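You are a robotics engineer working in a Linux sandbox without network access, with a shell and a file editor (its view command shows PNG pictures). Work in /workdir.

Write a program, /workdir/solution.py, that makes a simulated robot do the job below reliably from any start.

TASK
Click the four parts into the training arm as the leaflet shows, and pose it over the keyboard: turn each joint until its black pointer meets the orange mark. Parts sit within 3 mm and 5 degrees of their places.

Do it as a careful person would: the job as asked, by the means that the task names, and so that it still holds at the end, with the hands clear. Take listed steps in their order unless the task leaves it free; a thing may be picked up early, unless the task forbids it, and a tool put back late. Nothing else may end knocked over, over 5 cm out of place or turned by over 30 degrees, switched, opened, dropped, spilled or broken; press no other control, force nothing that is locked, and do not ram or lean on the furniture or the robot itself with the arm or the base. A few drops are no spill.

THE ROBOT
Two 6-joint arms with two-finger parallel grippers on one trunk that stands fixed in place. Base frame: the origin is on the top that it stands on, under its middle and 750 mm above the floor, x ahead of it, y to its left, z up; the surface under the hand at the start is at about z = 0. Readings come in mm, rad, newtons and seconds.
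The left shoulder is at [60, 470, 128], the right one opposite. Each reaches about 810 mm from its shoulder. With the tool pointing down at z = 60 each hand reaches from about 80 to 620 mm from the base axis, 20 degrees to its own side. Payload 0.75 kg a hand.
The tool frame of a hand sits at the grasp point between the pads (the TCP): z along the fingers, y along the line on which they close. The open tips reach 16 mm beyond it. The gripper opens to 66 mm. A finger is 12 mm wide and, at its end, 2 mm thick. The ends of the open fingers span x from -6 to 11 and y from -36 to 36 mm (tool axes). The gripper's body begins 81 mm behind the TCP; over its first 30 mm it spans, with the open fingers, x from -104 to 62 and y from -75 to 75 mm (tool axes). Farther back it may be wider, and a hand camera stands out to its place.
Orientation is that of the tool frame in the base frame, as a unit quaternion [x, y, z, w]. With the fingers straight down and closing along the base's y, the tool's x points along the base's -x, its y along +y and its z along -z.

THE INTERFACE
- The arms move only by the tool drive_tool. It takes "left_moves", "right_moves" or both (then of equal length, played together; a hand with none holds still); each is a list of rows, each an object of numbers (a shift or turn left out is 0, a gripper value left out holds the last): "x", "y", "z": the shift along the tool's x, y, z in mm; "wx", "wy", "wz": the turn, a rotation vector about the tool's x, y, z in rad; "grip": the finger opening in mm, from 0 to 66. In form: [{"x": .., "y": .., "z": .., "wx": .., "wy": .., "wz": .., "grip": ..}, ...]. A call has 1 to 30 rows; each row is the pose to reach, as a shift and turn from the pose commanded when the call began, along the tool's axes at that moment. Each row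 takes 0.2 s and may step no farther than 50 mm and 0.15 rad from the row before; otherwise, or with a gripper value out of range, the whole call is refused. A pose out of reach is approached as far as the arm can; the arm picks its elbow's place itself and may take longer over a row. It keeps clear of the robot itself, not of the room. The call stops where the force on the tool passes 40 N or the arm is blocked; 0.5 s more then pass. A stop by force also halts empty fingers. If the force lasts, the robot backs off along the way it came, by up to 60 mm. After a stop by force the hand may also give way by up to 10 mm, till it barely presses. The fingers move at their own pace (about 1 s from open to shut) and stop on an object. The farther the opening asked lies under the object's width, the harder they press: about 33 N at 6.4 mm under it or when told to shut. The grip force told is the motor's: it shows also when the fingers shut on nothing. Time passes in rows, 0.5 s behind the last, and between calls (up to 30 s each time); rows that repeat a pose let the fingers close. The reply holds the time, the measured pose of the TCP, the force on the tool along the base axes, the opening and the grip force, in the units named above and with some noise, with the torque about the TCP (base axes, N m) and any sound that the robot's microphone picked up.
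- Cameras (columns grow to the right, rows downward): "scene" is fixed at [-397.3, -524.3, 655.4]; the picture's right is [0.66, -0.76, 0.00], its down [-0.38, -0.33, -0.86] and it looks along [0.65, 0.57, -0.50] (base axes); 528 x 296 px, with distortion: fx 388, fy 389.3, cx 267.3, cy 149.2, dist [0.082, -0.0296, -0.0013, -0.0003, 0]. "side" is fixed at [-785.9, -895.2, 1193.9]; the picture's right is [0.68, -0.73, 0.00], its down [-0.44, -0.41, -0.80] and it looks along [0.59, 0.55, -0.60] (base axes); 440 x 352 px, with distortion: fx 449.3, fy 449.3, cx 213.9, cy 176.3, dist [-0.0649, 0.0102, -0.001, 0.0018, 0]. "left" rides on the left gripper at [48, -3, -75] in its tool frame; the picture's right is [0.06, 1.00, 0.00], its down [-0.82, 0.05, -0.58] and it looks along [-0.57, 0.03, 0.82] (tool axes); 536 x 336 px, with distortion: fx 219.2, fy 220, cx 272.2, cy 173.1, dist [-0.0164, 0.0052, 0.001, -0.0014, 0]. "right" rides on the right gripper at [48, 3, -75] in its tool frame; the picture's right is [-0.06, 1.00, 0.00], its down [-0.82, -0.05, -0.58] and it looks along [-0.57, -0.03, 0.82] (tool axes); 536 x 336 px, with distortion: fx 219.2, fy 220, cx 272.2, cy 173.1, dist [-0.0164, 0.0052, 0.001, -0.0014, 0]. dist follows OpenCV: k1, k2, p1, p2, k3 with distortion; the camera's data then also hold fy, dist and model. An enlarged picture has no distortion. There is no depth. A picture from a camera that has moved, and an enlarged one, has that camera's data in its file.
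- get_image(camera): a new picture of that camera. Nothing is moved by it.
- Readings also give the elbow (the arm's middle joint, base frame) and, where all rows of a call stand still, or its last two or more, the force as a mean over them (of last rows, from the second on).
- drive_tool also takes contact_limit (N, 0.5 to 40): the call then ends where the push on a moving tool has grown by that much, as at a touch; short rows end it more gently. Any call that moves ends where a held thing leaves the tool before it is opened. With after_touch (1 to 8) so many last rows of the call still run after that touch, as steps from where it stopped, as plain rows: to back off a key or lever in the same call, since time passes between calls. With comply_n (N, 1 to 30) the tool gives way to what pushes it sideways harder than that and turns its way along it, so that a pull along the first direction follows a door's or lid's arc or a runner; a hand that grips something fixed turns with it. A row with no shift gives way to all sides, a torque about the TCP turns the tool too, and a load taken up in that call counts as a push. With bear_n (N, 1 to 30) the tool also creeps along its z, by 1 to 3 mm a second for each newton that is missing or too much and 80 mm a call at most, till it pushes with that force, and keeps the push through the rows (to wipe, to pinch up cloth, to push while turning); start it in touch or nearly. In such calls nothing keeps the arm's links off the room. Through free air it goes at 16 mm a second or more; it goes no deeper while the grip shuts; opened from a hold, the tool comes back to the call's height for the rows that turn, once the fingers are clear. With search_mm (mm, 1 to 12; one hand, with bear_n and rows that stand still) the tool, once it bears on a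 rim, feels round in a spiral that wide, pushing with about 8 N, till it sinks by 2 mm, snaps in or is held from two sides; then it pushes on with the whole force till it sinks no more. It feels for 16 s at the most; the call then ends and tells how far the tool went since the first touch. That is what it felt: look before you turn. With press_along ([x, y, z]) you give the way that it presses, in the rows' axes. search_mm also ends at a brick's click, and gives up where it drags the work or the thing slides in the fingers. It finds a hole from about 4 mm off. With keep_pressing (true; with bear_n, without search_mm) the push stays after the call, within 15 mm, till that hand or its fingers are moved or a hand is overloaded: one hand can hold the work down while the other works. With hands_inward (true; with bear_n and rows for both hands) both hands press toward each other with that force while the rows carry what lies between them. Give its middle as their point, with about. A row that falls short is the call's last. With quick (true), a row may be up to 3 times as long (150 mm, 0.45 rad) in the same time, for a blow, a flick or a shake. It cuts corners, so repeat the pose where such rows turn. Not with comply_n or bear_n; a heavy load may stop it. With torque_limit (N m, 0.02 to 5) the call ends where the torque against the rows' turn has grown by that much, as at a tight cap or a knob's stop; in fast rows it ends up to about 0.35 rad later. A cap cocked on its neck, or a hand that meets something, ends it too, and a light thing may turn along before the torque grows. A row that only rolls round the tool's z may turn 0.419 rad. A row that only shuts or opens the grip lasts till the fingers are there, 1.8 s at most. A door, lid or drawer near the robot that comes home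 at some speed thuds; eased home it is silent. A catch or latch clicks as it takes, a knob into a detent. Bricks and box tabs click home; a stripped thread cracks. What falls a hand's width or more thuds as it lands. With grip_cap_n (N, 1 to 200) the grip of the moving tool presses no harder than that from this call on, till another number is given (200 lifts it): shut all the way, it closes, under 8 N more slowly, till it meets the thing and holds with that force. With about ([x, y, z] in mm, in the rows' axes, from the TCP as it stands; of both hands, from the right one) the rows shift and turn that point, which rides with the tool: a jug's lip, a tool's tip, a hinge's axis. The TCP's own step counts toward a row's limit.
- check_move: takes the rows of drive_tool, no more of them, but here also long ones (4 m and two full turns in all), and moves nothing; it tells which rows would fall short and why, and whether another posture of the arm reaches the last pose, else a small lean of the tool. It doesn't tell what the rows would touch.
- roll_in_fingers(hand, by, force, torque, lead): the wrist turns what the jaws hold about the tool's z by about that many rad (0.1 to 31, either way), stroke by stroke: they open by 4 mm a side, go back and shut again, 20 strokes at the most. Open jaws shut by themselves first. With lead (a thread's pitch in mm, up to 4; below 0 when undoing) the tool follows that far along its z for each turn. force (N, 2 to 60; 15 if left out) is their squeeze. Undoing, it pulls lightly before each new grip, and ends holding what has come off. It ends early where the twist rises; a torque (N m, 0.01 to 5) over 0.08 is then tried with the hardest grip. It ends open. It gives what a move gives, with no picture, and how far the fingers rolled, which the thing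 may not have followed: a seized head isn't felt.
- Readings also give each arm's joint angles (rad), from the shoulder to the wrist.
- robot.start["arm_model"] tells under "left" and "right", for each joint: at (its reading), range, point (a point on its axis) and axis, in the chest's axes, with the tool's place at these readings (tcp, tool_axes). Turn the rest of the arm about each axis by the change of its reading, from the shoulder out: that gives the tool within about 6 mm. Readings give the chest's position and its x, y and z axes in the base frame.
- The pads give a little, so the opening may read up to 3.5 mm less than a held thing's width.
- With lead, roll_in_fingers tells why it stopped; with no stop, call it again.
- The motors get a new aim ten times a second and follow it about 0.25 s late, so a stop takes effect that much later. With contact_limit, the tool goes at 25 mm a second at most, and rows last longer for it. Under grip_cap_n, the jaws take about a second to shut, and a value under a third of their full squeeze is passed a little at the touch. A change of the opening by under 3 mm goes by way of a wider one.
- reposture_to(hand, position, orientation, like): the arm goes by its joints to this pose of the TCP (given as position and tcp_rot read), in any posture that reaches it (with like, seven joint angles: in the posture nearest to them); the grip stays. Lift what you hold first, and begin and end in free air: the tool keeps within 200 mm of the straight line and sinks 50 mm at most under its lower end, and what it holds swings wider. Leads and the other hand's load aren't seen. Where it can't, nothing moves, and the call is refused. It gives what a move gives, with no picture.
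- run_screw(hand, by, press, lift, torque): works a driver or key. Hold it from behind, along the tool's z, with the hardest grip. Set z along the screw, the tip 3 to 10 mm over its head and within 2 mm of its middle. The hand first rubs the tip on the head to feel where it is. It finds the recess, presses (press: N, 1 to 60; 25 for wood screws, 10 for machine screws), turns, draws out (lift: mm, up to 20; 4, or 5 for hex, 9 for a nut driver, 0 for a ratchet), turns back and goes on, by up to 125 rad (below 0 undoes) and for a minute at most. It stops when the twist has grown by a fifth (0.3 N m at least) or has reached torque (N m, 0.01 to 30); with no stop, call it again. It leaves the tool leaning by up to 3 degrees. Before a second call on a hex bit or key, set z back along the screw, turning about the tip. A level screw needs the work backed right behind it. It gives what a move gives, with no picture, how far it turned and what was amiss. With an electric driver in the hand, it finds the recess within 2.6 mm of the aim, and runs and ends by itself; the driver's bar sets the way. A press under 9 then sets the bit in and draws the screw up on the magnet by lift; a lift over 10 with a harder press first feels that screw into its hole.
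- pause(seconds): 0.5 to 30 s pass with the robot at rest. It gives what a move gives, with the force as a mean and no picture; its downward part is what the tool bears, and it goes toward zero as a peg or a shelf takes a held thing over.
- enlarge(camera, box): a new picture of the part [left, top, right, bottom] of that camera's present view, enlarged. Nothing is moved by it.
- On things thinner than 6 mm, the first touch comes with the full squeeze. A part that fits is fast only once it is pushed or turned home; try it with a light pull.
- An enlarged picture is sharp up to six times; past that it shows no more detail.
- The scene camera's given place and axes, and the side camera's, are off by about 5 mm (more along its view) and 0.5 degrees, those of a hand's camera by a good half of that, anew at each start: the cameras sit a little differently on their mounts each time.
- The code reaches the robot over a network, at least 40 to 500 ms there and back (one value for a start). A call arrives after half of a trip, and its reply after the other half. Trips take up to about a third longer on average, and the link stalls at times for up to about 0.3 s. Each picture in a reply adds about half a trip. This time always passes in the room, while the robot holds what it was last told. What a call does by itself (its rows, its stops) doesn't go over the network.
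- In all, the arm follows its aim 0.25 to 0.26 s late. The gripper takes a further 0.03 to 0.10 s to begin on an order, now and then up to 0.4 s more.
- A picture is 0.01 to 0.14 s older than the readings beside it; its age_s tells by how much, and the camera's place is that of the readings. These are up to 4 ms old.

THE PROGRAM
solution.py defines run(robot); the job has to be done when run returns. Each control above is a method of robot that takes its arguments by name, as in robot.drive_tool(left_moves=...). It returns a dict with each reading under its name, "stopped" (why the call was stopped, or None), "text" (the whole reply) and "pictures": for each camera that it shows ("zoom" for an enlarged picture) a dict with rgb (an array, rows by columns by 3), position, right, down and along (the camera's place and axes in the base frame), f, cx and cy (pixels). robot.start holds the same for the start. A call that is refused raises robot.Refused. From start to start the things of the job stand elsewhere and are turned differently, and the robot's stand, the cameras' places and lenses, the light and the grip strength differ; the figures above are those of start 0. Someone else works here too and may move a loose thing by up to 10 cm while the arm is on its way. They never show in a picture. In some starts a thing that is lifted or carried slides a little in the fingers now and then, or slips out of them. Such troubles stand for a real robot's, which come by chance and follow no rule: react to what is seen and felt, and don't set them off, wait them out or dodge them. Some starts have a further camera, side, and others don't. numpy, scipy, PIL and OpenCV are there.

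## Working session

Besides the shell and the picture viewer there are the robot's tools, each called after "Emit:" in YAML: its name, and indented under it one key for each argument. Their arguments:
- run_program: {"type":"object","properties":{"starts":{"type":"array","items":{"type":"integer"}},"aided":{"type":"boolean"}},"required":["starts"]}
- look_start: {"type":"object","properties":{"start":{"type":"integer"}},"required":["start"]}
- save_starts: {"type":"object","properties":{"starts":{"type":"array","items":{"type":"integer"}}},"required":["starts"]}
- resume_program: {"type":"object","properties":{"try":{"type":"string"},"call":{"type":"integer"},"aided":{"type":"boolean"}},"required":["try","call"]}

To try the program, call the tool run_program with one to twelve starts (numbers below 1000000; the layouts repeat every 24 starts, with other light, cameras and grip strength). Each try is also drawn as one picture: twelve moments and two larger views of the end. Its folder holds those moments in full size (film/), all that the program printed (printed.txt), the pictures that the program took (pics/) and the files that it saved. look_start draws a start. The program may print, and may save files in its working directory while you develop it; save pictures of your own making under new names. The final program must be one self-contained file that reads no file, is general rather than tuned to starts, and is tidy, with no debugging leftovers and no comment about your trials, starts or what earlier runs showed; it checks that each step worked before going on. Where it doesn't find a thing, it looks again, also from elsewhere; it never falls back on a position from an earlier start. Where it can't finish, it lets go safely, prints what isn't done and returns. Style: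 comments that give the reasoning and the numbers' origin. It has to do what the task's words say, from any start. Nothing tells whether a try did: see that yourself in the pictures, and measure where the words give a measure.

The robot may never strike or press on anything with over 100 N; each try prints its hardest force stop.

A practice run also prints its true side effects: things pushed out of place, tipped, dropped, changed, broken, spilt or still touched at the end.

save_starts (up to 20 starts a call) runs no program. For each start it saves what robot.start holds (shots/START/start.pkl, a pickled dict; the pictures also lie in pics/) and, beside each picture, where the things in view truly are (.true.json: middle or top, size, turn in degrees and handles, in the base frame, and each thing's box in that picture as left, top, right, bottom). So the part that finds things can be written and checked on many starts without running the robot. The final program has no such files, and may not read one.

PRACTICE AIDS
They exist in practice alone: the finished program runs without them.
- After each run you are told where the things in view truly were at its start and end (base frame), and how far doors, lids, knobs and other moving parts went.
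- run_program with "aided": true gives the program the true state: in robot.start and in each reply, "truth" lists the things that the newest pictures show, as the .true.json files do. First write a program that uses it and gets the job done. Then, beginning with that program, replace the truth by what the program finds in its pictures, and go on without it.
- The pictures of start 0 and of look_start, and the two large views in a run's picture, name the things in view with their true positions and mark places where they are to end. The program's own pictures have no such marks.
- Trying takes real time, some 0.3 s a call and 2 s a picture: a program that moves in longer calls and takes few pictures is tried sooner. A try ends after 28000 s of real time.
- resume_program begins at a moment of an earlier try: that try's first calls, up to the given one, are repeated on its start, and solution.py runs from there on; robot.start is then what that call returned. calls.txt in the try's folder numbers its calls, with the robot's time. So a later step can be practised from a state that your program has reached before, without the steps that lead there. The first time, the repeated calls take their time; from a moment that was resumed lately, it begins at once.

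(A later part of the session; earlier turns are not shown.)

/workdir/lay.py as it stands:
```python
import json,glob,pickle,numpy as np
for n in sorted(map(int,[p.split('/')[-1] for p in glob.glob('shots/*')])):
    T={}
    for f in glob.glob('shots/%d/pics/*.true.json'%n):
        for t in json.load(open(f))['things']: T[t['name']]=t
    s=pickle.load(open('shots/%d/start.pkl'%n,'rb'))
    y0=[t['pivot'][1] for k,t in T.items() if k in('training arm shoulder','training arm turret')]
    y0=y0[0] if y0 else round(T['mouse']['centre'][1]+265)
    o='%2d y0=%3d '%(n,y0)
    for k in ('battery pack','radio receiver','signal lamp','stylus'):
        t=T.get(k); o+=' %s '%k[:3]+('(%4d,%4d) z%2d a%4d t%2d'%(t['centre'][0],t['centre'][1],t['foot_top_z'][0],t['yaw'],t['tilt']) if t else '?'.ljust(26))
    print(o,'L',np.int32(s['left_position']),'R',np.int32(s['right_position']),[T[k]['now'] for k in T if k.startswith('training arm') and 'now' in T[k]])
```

```bash
cd /workdir && cat src/30_things.py src/50_hand.py dev.py mk.sh last.sh mont.py
```

```text
# ---------------------------------------------------------------------------------------------
# The kit, measured in enlarged pictures. The plate's frame lies on the desk under the plate's
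# middle, with x toward the keyboard; a part's frame lies under its foot.
# ---------------------------------------------------------------------------------------------

PLATE_HALF, PLATE_TOP = 75., 26.
TURRET_AT = 22.                         # the turret's axis, ahead of the plate's middle
SHOULDER_HEIGHT, UPPER_LINK, FORE_LINK = 100., 130., 120.
DRUM_RADIUS, DRUM_HALF = 25., 17.
JOINTS = ("turret", "shoulder", "elbow", "wrist")


def link_frames(plate, angles):
    """Frames of turret, upper link, fore link and end piece: y along the joint, x along the link."""
    turret = plate @ shift(TURRET_AT) @ turn("z", angles[0])
    upper = turret @ shift(z=SHOULDER_HEIGHT) @ turn("y", angles[1] - 90)
    fore = upper @ shift(UPPER_LINK) @ turn("y", angles[2] + 90)
    return turret, upper, fore, fore @ shift(FORE_LINK) @ turn("y", angles[3])


def training_arm_solids(plate, angles):
    turret, upper, fore, end = link_frames(plate, angles)
    solids = [Solid("plate", plate, (-75, -75, 0), (75, 75, PLATE_TOP)),
              Solid("turret", turret @ turn("x", 90), (-32, 26, -32), (32, 42, 32), drum=True),
              Solid("turret", turret, (-15, -15, 40), (15, 15, 80))]
    for name, link, length, half in (("upper link", upper, 110, 15), ("fore link", fore, 100, 13),
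                                     ("end piece", end, 97, 10)):
        solids += [Solid(name, link, (-25, -23, -25), (25, 23, 25), drum=True),
                   Solid(name, link, (0, -23, -half - 1), (38, 23, half + 1)),
                   Solid(name, link, (38, -15, -half), (length, 15, half))]
    return solids


def furniture_solids(plate):
    """Room left for what else is on this bench, from the plate, and for the robot's own mast."""
    base = np.eye(4)
    return [Solid("desk", base, (-900, -1500, -100), (1500, 1500, 0)),
            Solid("keyboard", plate, (275, -240, 0), (440, 240, 34)),
            Solid("monitor", plate, (400, -260, 0), (600, 260, 520)),
            Solid("computer", plate, (195, -490, 0), (600, -360, 350)),
            Solid("mouse", plate @ shift(125, -265) @ turn("z", -8), (-58, -32, 0), (58, 32, 39)),
            Solid("leaflet", plate @ shift(95, -495, 115) @ turn("y", -54), (-145, -185, -8), (145, 185, 22)),
            Solid("leaflet", plate, (95, -680, 0), (185, -313, 115)),
            Solid("fans", plate, (130, 300, 0), (300, 450, 130)),
            Solid("mast", base @ turn("x", 90), (-50, 0, -50), (50, 110, 50), drum=True),
            Solid("mast", base @ turn("y", -14), (-28, -28, 100), (28, 50, 700))]


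# ---------------------------------------------------------------------------------------------
# Moving a hand. Poses are true ones: the joints' readings, put right by their offsets.
# ---------------------------------------------------------------------------------------------

ROW_KEYS = ("x", "y", "z", "wx", "wy", "wz")


class Hand:
    def __init__(self, robot, name):
        self.robot, self.name = robot, name
        start = robot.start
        self.shoulder = np.add(start["arm_model"][name]["point"][1], start["chest position"])
        self.offsets = np.zeros(6)
        self.load = np.zeros((0, 4))        # balls round what it holds, in tool axes
        self.note(start)

    def note(self, reply):
        self.read = frame(Rotation.from_quat(reply[self.name + "_tcp_rot"]).as_matrix(),
                          reply[self.name + "_position"])
        self.opening = reply[self.name + "_grip_width"]
        self.force = np.array(reply[self.name + "_ft_force"])
        self.reply = reply
        return reply

    @property
    def joints(self):
        return inverse(self.read, self.shoulder)[0] + self.offsets

    @property
    def pose(self):
        return forward(self.joints, self.shoulder)[0][0]

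    def gaps(self, joints, solids, opening=None):
        balls = np.r_[gripper_balls(self.opening if opening is None else opening), self.load]
        return clearance(joints, self.shoulder, balls, solids)

    def drive(self, joints, grip=None, **options):
        """One call through rows of true joint angles. The rows count from the present reading, so
        what the command is ahead of the soft arm stays as it is."""
        rows = []
        for T in forward(np.asarray(joints) - self.offsets, self.shoulder)[0]:
            rows.append(dict(zip(ROW_KEYS, map(float, unscrew(inv(self.read) @ T)))))
            if grip is not None:
                rows[-1]["grip"] = float(grip)
        return self.note(self.robot.drive_tool(**{self.name + "_moves": rows}, **options))

    def follow(self, corners, grip=None):
        """Along a way in joint space, in calls that turn the tool by less than half a turn."""
        rows = [corners[0]]
        for corner in corners[1:]:
            for q in joint_line(rows[-1], corner, 4):
                mm, degrees = apart(*forward([rows[-1], q], self.shoulder)[0])
                if mm > 30 or degrees > 5.5:
                    rows.append(q)
            rows.append(corner)
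        for first in range(1, len(rows), 18):
            if self.drive(rows[first:first + 18], grip)["stopped"]:
                raise Stuck("the %s arm met something on its way" % self.name)

    def line(self, goal, step=20., grip=None, rest=0, **options):
        """Straight to a pose, `step` mm a row, then `rest` rows that stand still."""
        start = self.pose
        mm, degrees = apart(start, goal)
        count = min(int(max(mm / step, degrees / 5)) + 1, 30 - rest)
        poses = [between(start, goal, (k + 1) / count) for k in range(count)] + [goal] * rest
        return self.drive(inverse(poses, self.shoulder), grip, **options)

    def fingers(self, opening, **options):
        return self.note(self.robot.drive_tool(**{self.name + "_moves": [{"grip": float(opening)}] * 2}, **options))

import pickle
from PIL import Image
np.set_printoptions(precision=1,suppress=True,linewidth=170)
def say(h,tag='',goal=None):
    r=h.reply; T=h.pose
    e='' if goal is None else 'err %s %s'%(np.round(T[:3,3]-goal[:3,3],2),np.degrees(Rotation.from_matrix(T[:3,:3]@goal[:3,:3].T).as_rotvec()))
    extra=[l for l in r['text'].split('\n') if not l.startswith(('left','right','chest','time_s','stops so'))]
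    print('%s t%.1f'%(tag,r['time_s']),T[:3,3],e,'F',h.force,'M',r[h.name+'_moment'],'g',h.opening,r[h.name+'_grasp_force'],' | '.join(extra))
def tr(r,*names):
    print('    TRUE',*['%s %s %s;'%(t['name'].split()[-1],t['centre'] if 'now' not in t else '',[t[k] for k in ('yaw','tilt','now') if k in t]) for t in r.get('truth') or [] if any(n in t['name'] for n in names)])
CAMS={}
def snap(robot,cam,name,X=None,z=1,h=None):
    if cam not in CAMS:
        P=robot.get_image(camera=cam)['pictures'][cam]; C=frame(np.c_[P['right'],P['down'],P['along']],P['position'])
        CAMS[cam]=P,(C if h is None else inv(h.read)@C)
    P,C=CAMS[cam]
    if h is not None: C=h.pose@C
    H,W=P['rgb'].shape[:2]; a,b=W/z/2,H/z/2; u,v=W/2,H/2
    if X is not None:
        d=apply(inv(C),X); u,v=P['cx']+P['f']*d[0]/d[2],P['cy']+P['f']*d[1]/d[2]
    u=np.clip(u,a,W-a); v=np.clip(v,b,H-b)
    r=robot.enlarge(camera=cam,box=[float(k) for k in (u-a,v-b,u+a,v+b)]); p=dict(r['pictures']['zoom'])
    p['truth']=r.get('truth'); p['cam']=cam
    if h is not None: p['read']=h.read; p['pose']=h.pose; p['opening']=h.opening
    Image.fromarray(p['rgb']).save(name+'.png'); pickle.dump(p,open(name+'.pkl','wb'))
    return r
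RNG=np.random.default_rng(0)
def travel(h,T,solids,grip=None):
    g=inverse(T,h.shoulder)[0]
    assert in_range(g),g
    way=find_way(h.joints,g,lambda q:h.gaps(q,solids),RNG)
    assert way is not None
    h.follow(way,grip); h.line(T)
def angles(r):
    d={t['name'].split()[-1]:t['now'] for t in r.get('truth') or [] if t['name'].startswith('training arm') and 'now' in t}
    return [d.get(k) for k in JOINTS]
def lookat(X,yaw,lean,dist,off=14):
    "tool pose whose camera sees X at dist, `off` degrees from the tool's z"
    T=pointing(X,yaw,lean); o=np.radians(off)
    return T@shift(*-(np.array([48,0,-75])+dist*np.array([-np.sin(o),0,np.cos(o)])))
def goto(h,T,n=3):
    for k in range(n):
        h.line(T,step=10,rest=1)
        if apart(h.pose,T)[0]<1.5: break
#!/bin/bash
cd /workdir; cat src/*.py dev.py $1 > solution.py
#!/bin/bash
ls -d /workdir/runs/* | tail -${1:-1} | head -1
import sys,glob
from PIL import Image, ImageDraw
# usage: mont.py out cols scale files...
out,cols,sc=sys.argv[1],int(sys.argv[2]),float(sys.argv[3])
fs=sys.argv[4:]
ims=[Image.open(f).convert('RGB') for f in fs]
w=int(max(i.width for i in ims)*sc);h=int(max(i.height for i in ims)*sc)
W=Image.new('RGB',(w*cols,h*((len(ims)+cols-1)//cols)))
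for k,(im,f) in enumerate(zip(ims,fs)):
    im=im.resize((int(im.width*sc),int(im.height*sc)),Image.LANCZOS)
    ImageDraw.Draw(im).text((2,2),f.split('/')[-1][:-4],fill=(0,255,0))
    W.paste(im,((k%cols)*w,(k//cols)*h))
W.save(out)
```

```bash
cd /workdir && cat e10.py && cat ana.py && python lay.py | head -40
```

```text
def vps(X,dist,tilts,azs):
    for tilt in tilts:
        for az in azs:
            for yaw,lean in ((az,14-tilt),(az+180,14+tilt)):
                yield lookat(np.array(X,float),yaw,lean,dist)
def run(robot):
    L,R=Hand(robot,'left'),Hand(robot,'right')
    truth={}
    for c in ('scene','right','left'):
        for t in robot.get_image(camera=c)['truth']: truth[t['name']]=t
    for t in robot.start['truth']: truth[t['name']]=t
    y0=[t['pivot'][1] for k,t in truth.items() if k in('training arm shoulder','training arm turret')]
    y0=y0[0] if y0 else round(truth['mouse']['centre'][1]+265)
    W=shift(170,y0,0)
    s=truth['stylus']['centre']
    sol=training_arm_solids(W,[90,0,45,-45])+furniture_solids(W)+[Solid('rack',shift(s[0]-100,s[1]),(-125,-45,0),(125,45,20)),Solid('sty',shift(*s[:2]),(-8,-8,0),(8,8,106)),Solid('parts',np.eye(4),(0,-200,0),(450,300,50))]
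    data=[]
    def shot(tag,X,z):
        r=snap(robot,'left',tag,X,z,L); p=pickle.load(open(tag+'.pkl','rb')); p['tag']=tag; data.append(p)
        import os; os.remove(tag+'.pkl')
        for t in r['truth']: truth[t['name']]=t
    def go(cands):
        for T in cands:
            q=inverse(T,L.shoulder)
            if in_range(q)[0] and L.gaps(q,sol)[0]>28:
                try: travel(L,T,sol)
                except AssertionError: continue
                return True
        print('no view'); return False
    if R.pose[1,3]>-300: travel(R,pointing((170,-400,300),0),sol)
    for k,(X,az,tilt) in enumerate((((230,290,0),-90,14),((230,130,0),-90,20),((230,-60,0),-90,35),((150,0,0),-120,35),((340,60,0),-45,30),((300,200,0),-10,20))):
        if go(vps(X,430,(tilt,tilt+10),(az,az+15,az-15))): shot('s%d'%k,np.array(X,float),1.6)
    X=apply(W,[0,0,26])
    for k,(az,tilt,d) in enumerate(((0,25,330),(45,35,300),(135,35,300),(180,30,300),(-135,35,300),(-45,35,300),(20,50,260),(-150,55,260))):
        if go(vps(X,d,(tilt,tilt-10,tilt+10),(az,az+15,az-15))):
            shot('p%d'%k,X,2); shot('q%d'%k,None,1)
    for o in (20,45,66):
        L.fingers(o); shot('f%d'%o,apply(L.pose,[0,0,10]),1.7)
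    for name in ('battery pack','radio receiver','signal lamp','stylus'):
        if name not in truth: print('no',name); continue
        X=np.array(truth[name]['centre'],float)
        if name=='stylus': X[2]=80
        az0=np.degrees(np.arctan2(X[1]-470,X[0]-60))
        for k,(azs,tilts) in enumerate((((-40,-60,-20,-90),(35,25,45)),((40,60,20,90),(50,40,30)))):
            if go(vps(X,190,tilts,az0+np.array(azs))): shot(name[:3]+str(k),X,3)
    pickle.dump(dict(data=data,truth=truth,y0=y0,mount=CAMS['left'][1],start={k:v for k,v in robot.start.items()}),open('data.pkl','wb'))
    print('\n'*3000)
import numpy as np, pickle, cv2, glob
from PIL import Image
from scipy.spatial.transform import Rotation as Rot
np.set_printoptions(precision=2,suppress=True,linewidth=160)
def ld(f): return pickle.load(open(f,'rb'))
def sv(a,f='v/a.png',sc=1):
    if sc!=1: a=cv2.resize(a,None,fx=sc,fy=sc,interpolation=cv2.INTER_CUBIC)
    Image.fromarray(a).save(f)
from scipy.optimize import least_squares
def T4(R=np.eye(3),p=(0,0,0)):
    T=np.eye(4);T[:3,:3]=R;T[:3,3]=p;return T
def exp6(d): return T4(Rot.from_rotvec(d[3:]).as_matrix(),d[:3])
def log6(T): return np.r_[T[:3,3],Rot.from_matrix(T[:3,:3]).as_rotvec()]
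def deg6(T): v=log6(T); v[3:]=np.degrees(v[3:]); return v
inv=np.linalg.inv
def camT(P):
    R=np.c_[P['right'],P['down'],P['along']]; u,s,vt=np.linalg.svd(R); return T4(u@vt,P['position'])
def toolT(rd,h='left'): return T4(Rot.from_quat(rd[h+'_tcp_rot']).as_matrix(),rd[h+'_position'])
def proj(P,T,X):
    "T: model->camera"
    Y=X@T[:3,:3].T+T[:3,3]
    return np.c_[P['cx']+P['f']*Y[:,0]/Y[:,2],P['cy']+P['f']*Y[:,1]/Y[:,2]]
def rect(cx,cy,a,b,z,step,sign):
    X=[];N=[]
    for (n,h,l) in [((1,0),a,b),((-1,0),a,b),((0,1),b,a),((0,-1),b,a)]:
        n=np.array(n+(0,),float); t=np.array([-n[1],n[0],0])
        for s in np.linspace(-l+1.5,l-1.5,int(2*l/step)):
            X.append(np.array([cx,cy,z])+n*h+t*s); N.append(-n*sign)
    return np.array(X),np.array(N)
PL=[rect(0,0,75,75,26,3,1),rect(-50.5,36.2,14.6,25.6,26,2,-1),rect(-50.5,-42.6,8.6,15.6,26,2,-1)]
PX=np.vstack([p[0] for p in PL]);PN=np.vstack([p[1] for p in PL])
def edges(P,img,T,X,N,r):
    Tn=np.cross(N,[0,0,1.])
    u=proj(P,T,X); t=proj(P,T,X+Tn*.1)-u; n=np.c_[-t[:,1],t[:,0]]; n/=np.linalg.norm(n,axis=1)[:,None]
    n*=np.sign(((proj(P,T,X+N*.1)-u)*n).sum(1))[:,None]
    s=np.arange(-r-1,r+1.01,.5)
    pts=(u[:,None]+s[None,:,None]*n[:,None]).astype(np.float32)
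    pr=cv2.remap(img,pts[...,0],pts[...,1],cv2.INTER_LINEAR,borderValue=np.nan)
    g=np.nan_to_num(pr[:,2:]-pr[:,:-2]); s=s[1:-1]
    k=np.argmax((g*np.exp(-.5*(s/r/1.2)**2))[:,1:-1],1)+1; i=np.arange(len(k))
    a,b,c=g[i,k-1],g[i,k],g[i,k+1]; off=np.clip(.5*(a-c)/np.minimum(a-2*b+c,-1e-6),-1,1)*.5
    return u+(s[k]+off)[:,None]*n,n,b
def fitplate(P,T,rs=(12,8,4,2,2)):
    img=cv2.GaussianBlur(P['rgb'][...,2].astype(np.float32),(0,0),.7)
    for r in rs:
        q,n,b=edges(P,img,T,PX,PN,r); ok=b>8
        f=lambda d:((proj(P,T@exp6(d),PX[ok])-q[ok])*n[ok]).sum(1)
        s=least_squares(f,np.zeros(6),loss='cauchy',f_scale=max(.3,r/6),x_scale=[1,1,1,.01,.01,.01])
        T=T@exp6(s.x)
    return T,np.abs(s.fun),q[ok]
def coarse(P,T,R=70):
    img=cv2.GaussianBlur(P['rgb'][...,2].astype(np.float32),(0,0),2)
    gx=cv2.Sobel(img,-1,1,0)/8;gy=cv2.Sobel(img,-1,0,1)/8
    best=(-1,)
    for a in np.radians(np.arange(-8,8.1,2)):
        T1=T@exp6([0,0,0,0,0,a]); u=proj(P,T1,PX); n=proj(P,T1,PX+PN)-u; n/=np.linalg.norm(n,axis=1)[:,None]
        d=np.mgrid[-R:R+1:3,-R:R+1:3].reshape(2,-1).T
        pts=(u[None]+d[:,None]).astype(np.float32)
        sc=np.clip(cv2.remap(gx,pts[...,0],pts[...,1],0)*n[:,0]+cv2.remap(gy,pts[...,0],pts[...,1],0)*n[:,1],0,10).sum(1)
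        if sc.max()>best[0]: best=(sc.max(),T1,d[sc.argmax()])
    _,T1,d=best
    return exp6([0,0,0,-d[1]/P['f'],d[0]/P['f'],0])@T1
def ik(p,R,side=1):
    "joint angles (6), elbow, wrist for the TCP pose; None if out of reach"
    S=np.array([60,470*side,128.]); w=np.array(p)-200*R[:,2]; d=w-S
    head=np.arctan2(d[1],d[0]); r=np.hypot(d[0],d[1]); D=np.hypot(r,d[2]); L1,L2=305.9,300.
    if D>L1+L2-2: return None
    up=np.pi/2-np.arctan2(d[2],r)-np.arccos((L1**2+D**2-L2**2)/(2*L1*D))
    e=np.array([L1*np.sin(up),L1*np.cos(up)]); pitch=np.arctan2(e[1]-d[2],r-e[0])
    q1=up-.1974; q3=pitch-q1+np.pi/2
    F=Rot.from_euler('ZY',[head,pitch]).as_matrix()
    G=F.T@R@np.array([[0,0,1.],[0,1,0],[-1,0,0]]).T
    a,b,c=Rot.from_matrix(G).as_euler('XYX')
    return np.array([-side*head,q1,q3,-side*a,b,-side*c]),S+np.array([e[0]*np.cos(head),e[0]*np.sin(head),e[1]]),w
def jac(T,side=1):
    "twists of the six joints at the TCP, world axes"
    q,e,w=ik(T[:3,3],T[:3,:3],side); S=np.array([60,470*side,128.]); head=-side*q[0]
    y=np.array([-np.sin(head),np.cos(head),0]); f=(w-e)/np.linalg.norm(w-e); z=T[:3,2]
    k=np.cross(f,z); k/=np.linalg.norm(k)
    J=[]
    for a,p in [(np.array([0,0,1.]),S),(y,S),(y,e),(f,w),(k,w),(z,w)]: J.append(np.r_[np.cross(a,T[:3,3]-p),a])
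    return np.array(J).T,e,w
 0 y0=210  bat ( 152, -51) z 0 a  -7 t 0 rad ( 282, 144) z 0 a 177 t 0 sig ( 366,  90) z 0 a  40 t 0 sty ( 307,  53) z20 a   2 t 0 L [320 319 270] R [350 -41 215] [45.0, -45.0, 0.0]
 1 y0=260  bat (  85,  19) z 0 a  80 t 0 rad ( 311, 175) z 0 a 167 t 0 sig ( 261, 154) z 0 a-104 t 0 sty ( 306,  90) z20 a   1 t 0 L [269 378 322] R [ 394 -471  202] [45.0, 2.5, -36.9]
 2 y0=210  bat ( 109, -31) z 0 a 110 t 0 rad ( 359, 228) z 0 a -42 t 0 sig ( 347, 166) z 0 a  80 t 0 sty ( 330,  55) z20 a   0 t 0 L [273 369 326] R [286 -15 216] [-45.0, 45.0, 0.0]
 3 y0=160  bat ( 154,  -9) z 7 a   2 t 0 rad ( 321, 142) z 0 a  67 t 0 sig ( 203,-105) z 0 a-101 t 0 sty ( 336,  -2) z20 a   2 t 0 L [283 212 311] R [347 -55 215] [0.0, 45.0, -45.0]
 5 y0=210  bat ( 158,  72) z 7 a  -5 t 0 rad ( 198, -23) z 0 a 128 t 0 sig ( 389, -41) z 0 a 128 t 0 sty ( 340,  57) z20 a  -5 t 0 L [389 288 247] R [344 -77 216] [45.0, 0.0, -45.0]
 6 y0=210  bat ( 114, -48) z 0 a -50 t 0 rad ( 386,  34) z 0 a-119 t 0 sig ( 335, 118) z 0 a-100 t 0 sty ( 320,  43) z20 a  -1 t 0 L [335 299 275] R [347 -67 215] [45.0, 0.0, -45.0]
 7 y0=260  bat (  92,  23) z 0 a -26 t 0 rad ( 348, 179) z 0 a -24 t 0 sig ( 385,  72) z 0 a -36 t 0 sty ( 330, 105) z20 a   0 t 0 L [372 370 260] R [ 395 -471  253] [45.0, 2.5, -38.4]
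 8 y0=160  bat ( 119, -82) z 0 a-171 t 0 rad ( 378, 101) z 0 a-152 t 0 sig ( 283,  99) z 0 a 115 t 0 sty ( 305,  28) z20 a   2 t 0 L [327 261 265] R [285 -33 238] [45.0, 0.0, -45.0, 90.0]
 9 y0=260  bat (  57, 116) z 0 a -76 t 0 rad ( 293, 245) z 0 a-126 t 0 sig ( 350, 245) z 0 a  -1 t 0 sty ( 334, 122) z20 a  -2 t 0 L [360 390 312] R [ 394 -472  201] [45.0, 2.5, -39.2]
10 y0=210  bat (  67, -70) z 0 a 112 t 0 rad ( 303, 183) z 0 a  33 t 0 sig ( 383,  19) z 0 a 159 t 0 sty ( 297,  51) z20 a   4 t 0 L [311 280 338] R [347 -67 215] [0.0, 45.0, -45.0]
11 y0=210  bat ( 145,  52) z 7 a   2 t 0 rad ( 204, -57) z 0 a 159 t 0 sig ( 288, 222) z 0 a  69 t 0 sty ( 327,  58) z20 a   2 t 0 L [322 365 291] R [304 -27 243] [-45.0, 45.0, 0.0]
12 y0=210  bat ( 112, -49) z 0 a -81 t 0 rad ( 388,  10) z 0 a  36 t 0 sig ( 371, 241) z 0 a -49 t 0 sty ( 330,  55) z20 a   0 t 0 L [316 310 324] R [351 -33 215] [45.0, 0.0, -45.0]
14 y0=210  bat ( 107, -43) z 0 a  -4 t90 rad ( 318, 191) z 0 a  45 t 0 sig ( 389,  38) z 0 a-140 t 0 sty ( 320,  37) z20 a   0 t 0 L [313 277 281] R [350 -39 215] [0.0, 45.0, -45.0]
15 y0=160  bat ( 113,-106) z 0 a  -2 t 0 rad ( 205,  52) z 0 a 166 t 0 sig ( 373, 150) z 0 a 106 t 0 sty ( 344,  -1) z20 a  -1 t 0 L [331 256 280] R [338 -97 216] [45.0, 0.0, -45.0]
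16 y0=210  bat ( 110, -82) z 0 a  80 t 0 rad ( 390, 144) z 0 a 119 t 0 sig ( 347,  11) z 0 a  63 t 0 sty ( 318,  68) z20 a   0 t 0 L [290 202 309] R [351 -52 216] [0.0, 45.0, -45.0]
17 y0=210  bat (  41,  96) z 0 a  20 t 0 rad ( 331, 199) z 0 a  22 t 0 sig ( 354, 132) z 0 a 154 t 0 sty ( 330,  55) z20 a   0 t 0 L [272 317 325] R [ 394 -471  202] [45.0, 0.0, -45.0]
18 y0=210  bat ( 193, -55) z 0 a -13 t 0 rad ( 304, 138) z 0 a-110 t 0 sig ( 375, 115) z 0 a-177 t 0 sty ( 296,  51) z20 a   2 t 0 L [310 280 337] R [286 -13 215] [0.0, 45.0, -45.0]
19 y0=210  bat (  99, -36) z 0 a -34 t 0 rad ( 295, 136) z 0 a 123 t 0 sig ( 340, 147) z 0 a 169 t 0 sty ( 315,  57) z20 a  -1 t 0 L [376 438 243] R [286 -13 215] [-45.0, 0.0]
20 y0=160  bat ( 177,  22) z 7 a  -2 t 0 rad ( 300, 123) z 0 a   7 t 0 sig ( 206,-100) z 0 a  55 t 0 sty ( 359,  15) z20 a  -2 t 0 L [339 245 260] R [ 333 -110  216] [45.0, 0.0, -45.0]
21 y0=210  bat ( 195, -35) z 0 a -91 t 0 rad ( 222,  52) z 7 a  12 t 0 sig ( 272,   4) z-4 a   5 t91 sty ( 328,  74) z20 a  12 t 0 L [318 271 303] R [350 -40 215] [0.0, 45.0, -45.0]
22 y0=260  bat ( 146,  -7) z 0 a-103 t 0 rad ( 288, 229) z 0 a   5 t 0 sig ( 270,  60) z 0 a  17 t 0 sty ( 330, 105) z20 a   0 t 0 L [290 444 276] R [ 396 -470  268] [-37.5, 45.0, 2.5]
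23 y0=160  bat ( 146,  -7) z 7 a  -2 t 0 rad ( 274, 111) z 0 a  95 t 0 sig ( 387, 116) z 0 a-177 t 0 sty ( 328, -12) z20 a  -2 t 0 L [356 298 257] R [352 -31 215] [-45.0, 45.0, 0.0]
28 y0=210  bat ( 191, -65) z 0 a-166 t 0 rad ( 386, 176) z 0 a-140 t 0 sig ( 279, 171) z 0 a -91 t 0 sty ( 326,  38) z20 a  -4 t 0 L [270 229 331] R [350 -37 215] [0.0, 45.0, -45.0]
```

```bash
cd /workdir && ls runs/020_start0 | head -80; python mont.py v/a.png 3 0.8 runs/020_start0/s?.png runs/020_start0/p[0-5].png; python -c "
from PIL import Image; print(Image.open('/workdir/runs/020_start0/s0.png').size)"
```

```text
bat0.png
bat1.png
calls.txt
data.pkl
f20.png
f45.png
f66.png
film
film.png
p0.png
p1.png
p2.png
p3.png
p4.png
p5.png
p6.png
p7.png
pics
printed.txt
q0.png
q1.png
q2.png
q3.png
q4.png
q5.png
q6.png
q7.png
rad0.png
rad1.png
s0.png
s1.png
s2.png
s3.png
s4.png
s5.png
sig0.png
sig1.png
solution.py
sty0.png
sty1.png
(536, 332)
```

View /workdir/start0/pics/000_scene.png

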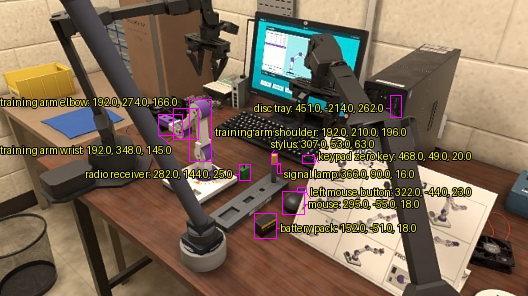

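View /workdir/v/a.png

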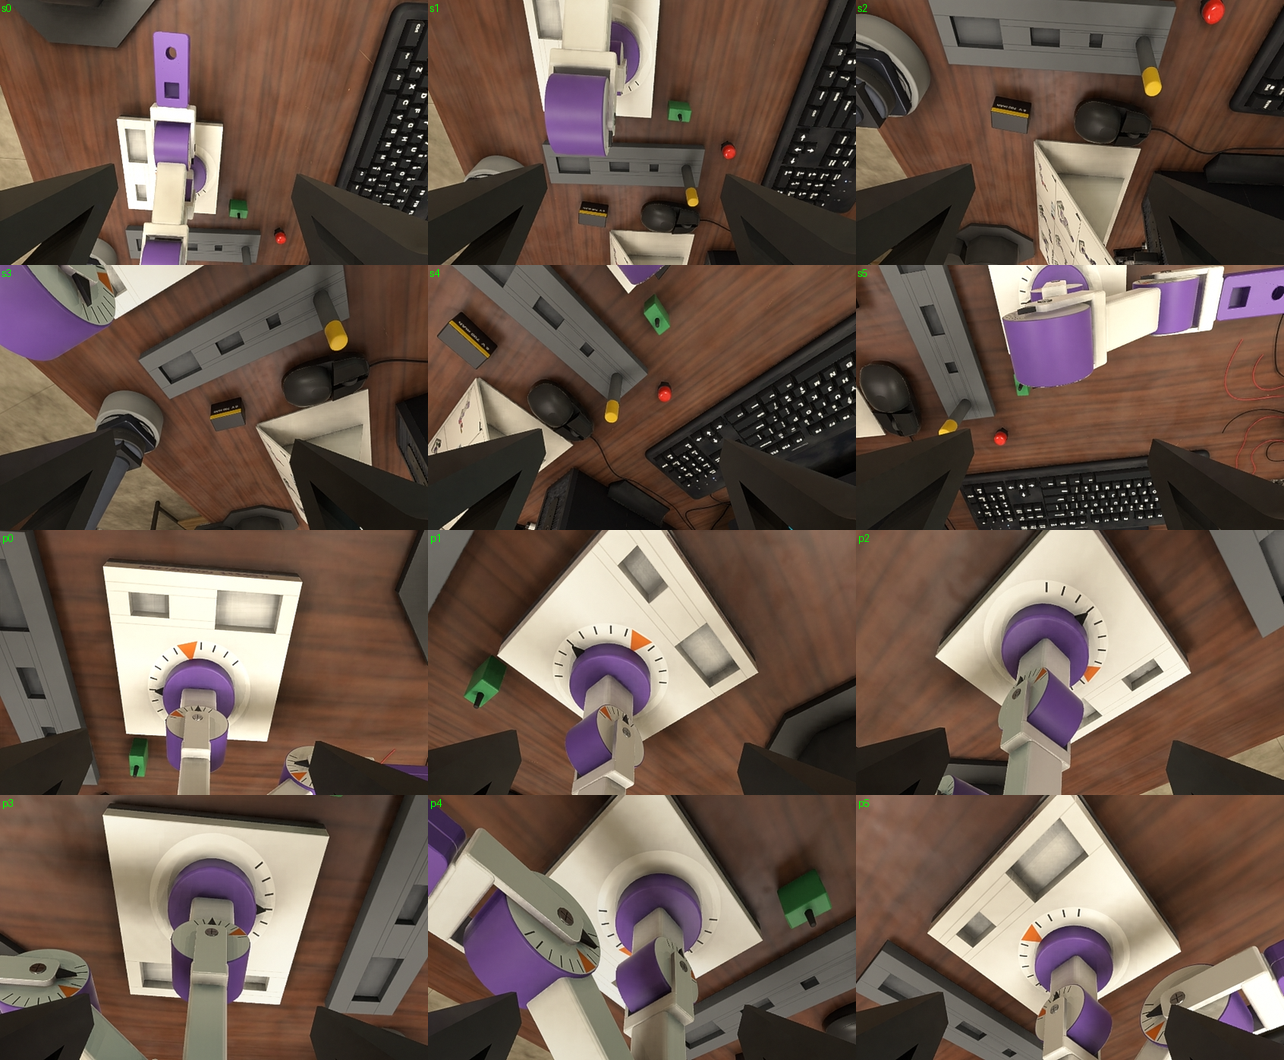

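```bash
cd /workdir && python mont.py v/a.png 4 0.7 runs/020_start0/{bat,rad,sig,sty}?.png runs/020_start0/f{20,45,66}.png runs/020_start0/q0.png runs/020_start14/{bat,rad}?.png runs/020_start21/{sig,rad}?.png
```

```text
(no output)
```

View /workdir/v/a.png

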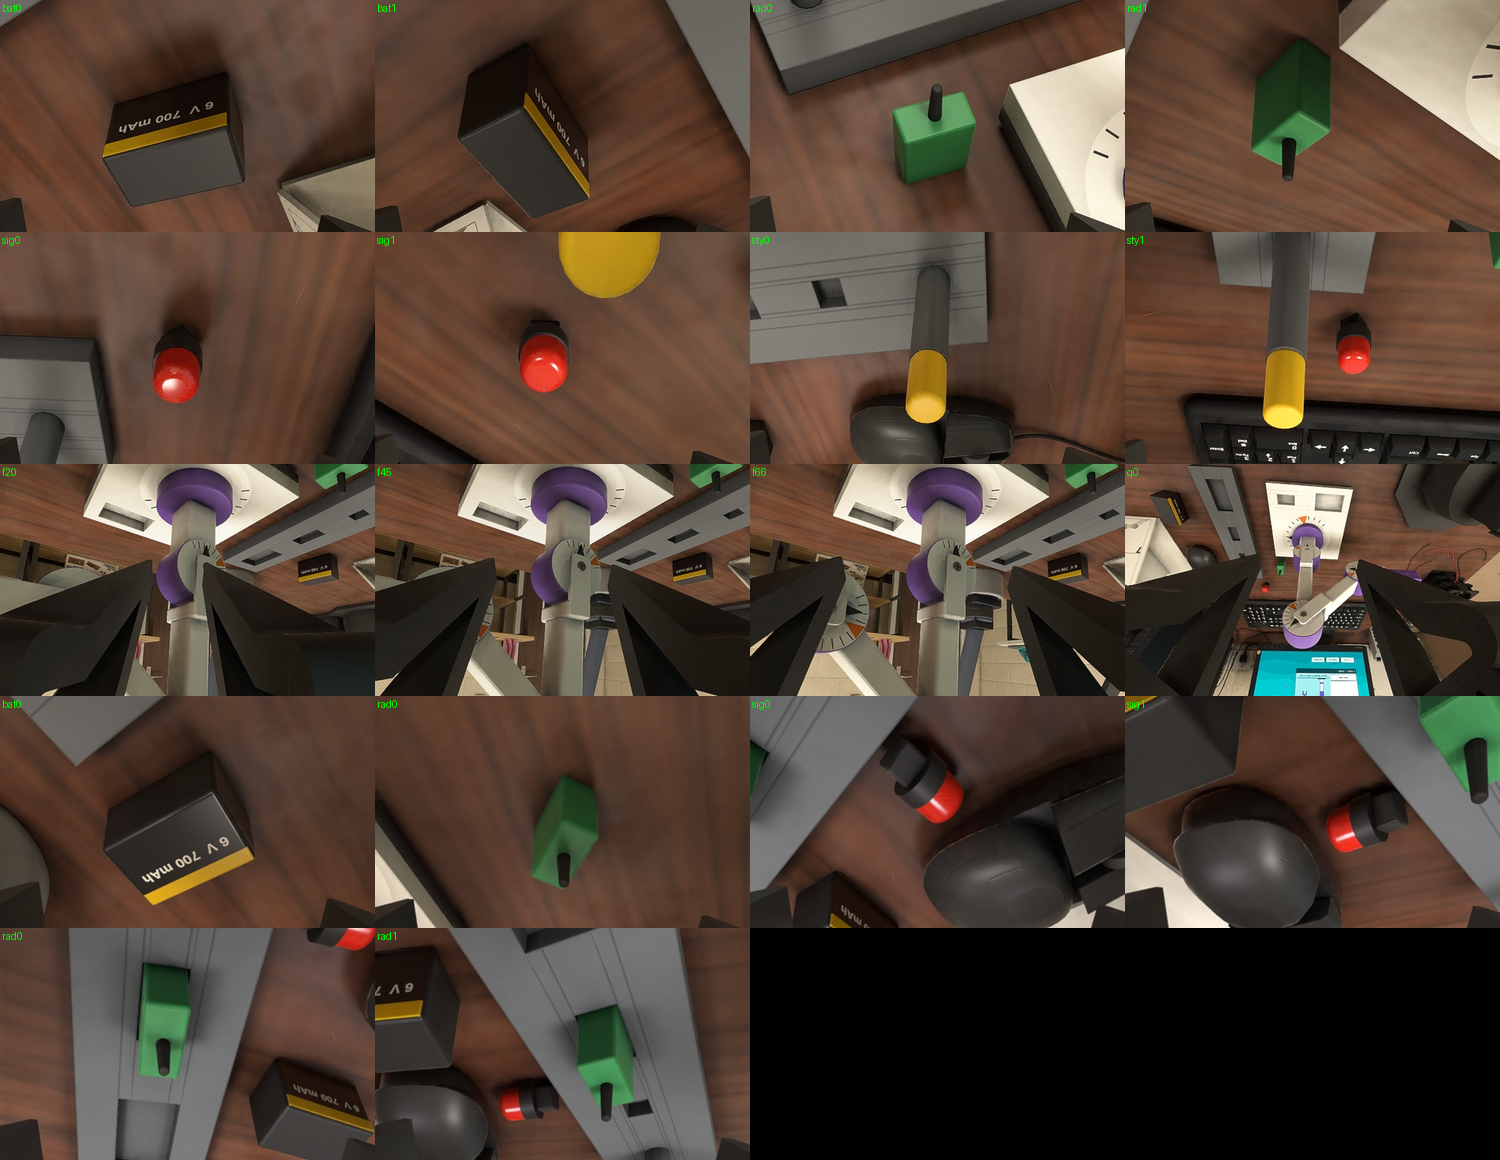

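```bash
cd /workdir && ls runs/002_start1 runs/004_start1 runs/005_start0 runs/006_start0 v | head -120; cat e6.py; cat e9.py
```

```text
runs/002_start1:
pics

runs/004_start1:
arm.png
calls.txt
film
film.png
leaf_a.png
leaf_all.png
leaf_b.png
leaf_c.png
leaf_d.png
mon.png
pics
printed.txt
solution.py

runs/005_start0:
calls.txt
film
film.png
full.png
p0.png
p1.png
p2.png
p3.png
p4.png
p5.png
p6.png
p7.png
pics
printed.txt
solution.py

runs/006_start0:
a0.pkl
a0.png
a1.pkl
a1.png
a1z.pkl
a1z.png
a2.pkl
a2.png
a2z.pkl
a2z.png
calls.txt
film
film.png
full.pkl
full.png
grip0.pkl
grip0.png
grip1.pkl
grip1.png
grip2.pkl
grip2.png
leaf0.pkl
leaf0.png
leaf1.pkl
leaf1.png
leaf2.pkl
leaf2.png
pics
printed.txt
solution.py

v:
a.png
f00.png
f01.png
f02.png
f03.png
f04.png
f05.png
f06.png
f07.png
f08.png
f09.png
f10.png
f11.png
s0.png
s1.png
s2.png
s3.png
def angles(r):
    d={t['name'].split()[-1]:t['now'] for t in r.get('truth') or [] if t['name'].startswith('training arm') and 'now' in t}
    return [d.get(k) for k in JOINTS]
def run(robot):
    L,R=Hand(robot,'left'),Hand(robot,'right')
    L.offsets=np.radians([0.38,0.06,0.65,-0.46,0.5,-0.41])
    W=shift(170-.18,210+1.84,0)
    other=furniture_solids(W)+[Solid('rack',shift(207,50),(-125,-35,0),(125,35,20)),Solid('sty',shift(307,53),(-8,-8,0),(8,8,106))]
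    a=np.array([90,0,45,-45.])
    travel(R,pointing((170,-400,300),0),training_arm_solids(W,a)+other)
    pitch=lambda a,link:[0,a[1],a[1]+a[2],a[1]+a[2]+a[3]][link]
    for j,goal,link,at,lean,flip,follow in ((0,15,1,130,-15,0,1),(2,0,2,120,30,0,1),(1,60,1,130,-30,0,1),(2,-45,2,120,35,0,1),(3,-15,3,75,0,1,0)):
        A=a.copy()
        def grip(a):
            F=link_frames(W,a)
            return frame(F[0][:3,:3],apply(F[link],[at,0,0]))@turn('y',180+lean+follow*(pitch(a,link)-pitch(A,link)))@turn('z',180*flip)
        sol=training_arm_solids(W,a)+other
        travel(L,grip(a)@shift(z=-50),sol,grip=66)
        snap(robot,'left','g%d%d'%(j,goal),None,1,L)
        L.line(grip(a)); L.line(grip(a)); L.fingers(0); say(L,'gripped',grip(a))
        print(angles(robot.get_image(camera='scene')))
        n=int(abs(goal-a[j])/5+.5); prev=grip(a)
        for k in range(n+3):
            b=A.copy(); b[j]=A[j]+np.sign(goal-A[j])*5*(k+1)
            T=grip(b)
            r=L.note(robot.drive_tool(left_moves=[dict(zip(ROW_KEYS,map(float,unscrew(inv(prev)@T))))]*2)); prev=T
            t=angles(r); say(L,'%.0f %s'%(b[j],t),T)
            if t[j] is not None and (t[j]-goal)*np.sign(goal-A[j])>-2.5: break
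        r=robot.get_image(camera='side'); t1=angles(r); t=angles(robot.get_image(camera='scene'))
        a=np.array([x if x is not None else y if y is not None else z for x,y,z in zip(t,t1,b)],float)
        # relax
        L.line(L.pose@inv(inv(L.pose)@prev)); say(L,'relax %s'%angles(L.reply))
        L.fingers(66); say(L,'open %s'%angles(L.reply))
        L.line(L.pose@shift(z=-50)); say(L,'away %s'%angles(L.reply))
    snap(robot,'scene','end',apply(W,[200,50,130]),3)
    print('\n'*3000)
def run(robot):
    L,R=Hand(robot,'left'),Hand(robot,'right')
    L.offsets=np.radians([0.38,0.06,0.65,-0.46,0.5,-0.41])
    W=shift(170-.18,210+1.84,0)
    sol=training_arm_solids(W,[90,0,45,-45])+furniture_solids(W)+[Solid('rack',shift(207,50),(-125,-35,0),(125,35,20)),Solid('sty',shift(307,53),(-8,-8,0),(8,8,106))]
    park=pointing((170,-400,300),0)
    travel(R,park,sol)
    X=np.array([230,40,200.])
    for name,P,z,yaw,lean in (('lamp',(366+2,90+1.8),20,40,0),('sty',(307+2,53+1.8),95,40,0)):
        G=pointing(P+(z,),yaw,lean)@shift(0,0,-8)
        travel(L,shift(z=50)@G,sol,grip=45)
        snap(robot,'left',name+'_a',np.array(P+(z,)),3,L)
        goto(L,G); say(L,'down',G); snap(robot,'left',name+'_b',np.array(P+(z,)),2,L)
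        L.fingers(0); say(L,'shut'); snap(robot,'left',name+'_c',np.array(P+(z,)),2,L)
        L.line(shift(z=100)@G,step=10); say(L,'up')
        for k,yw in enumerate((90,180)):
            travel(L,pointing(X,yw),sol)
            tr(snap(robot,'left',name+'_h%d'%k,apply(L.pose,[0,0,15 if name=='lamp' else 30]),3,L),'lamp','stylus')
            if k==0: 
                T=lookat(X-[0,0,15 if name=='lamp' else 45],90,-65,170); travel(R,T,sol)
            snap(robot,'right',name+'_r%d'%k,X-[0,0,15 if name=='lamp' else 45],4 if name=='lamp' else 2,R)
            if name=='sty':
                snap(robot,'right',name+'_t%d'%k,X-[0,0,75],5,R)
        travel(R,park,sol)
        travel(L,shift(z=100)@G,sol)
        if name=='lamp':
            goto(L,G); L.fingers(45); L.line(shift(z=60)@G)
    print('\n'*3000)
```

```bash
cd /workdir && python mont.py v/a.png 3 1.0 runs/006_start0/leaf?.png runs/004_start1/leaf_all.png runs/004_start1/mon.png runs/004_start1/leaf_d.png
```

```text
(no output)
```

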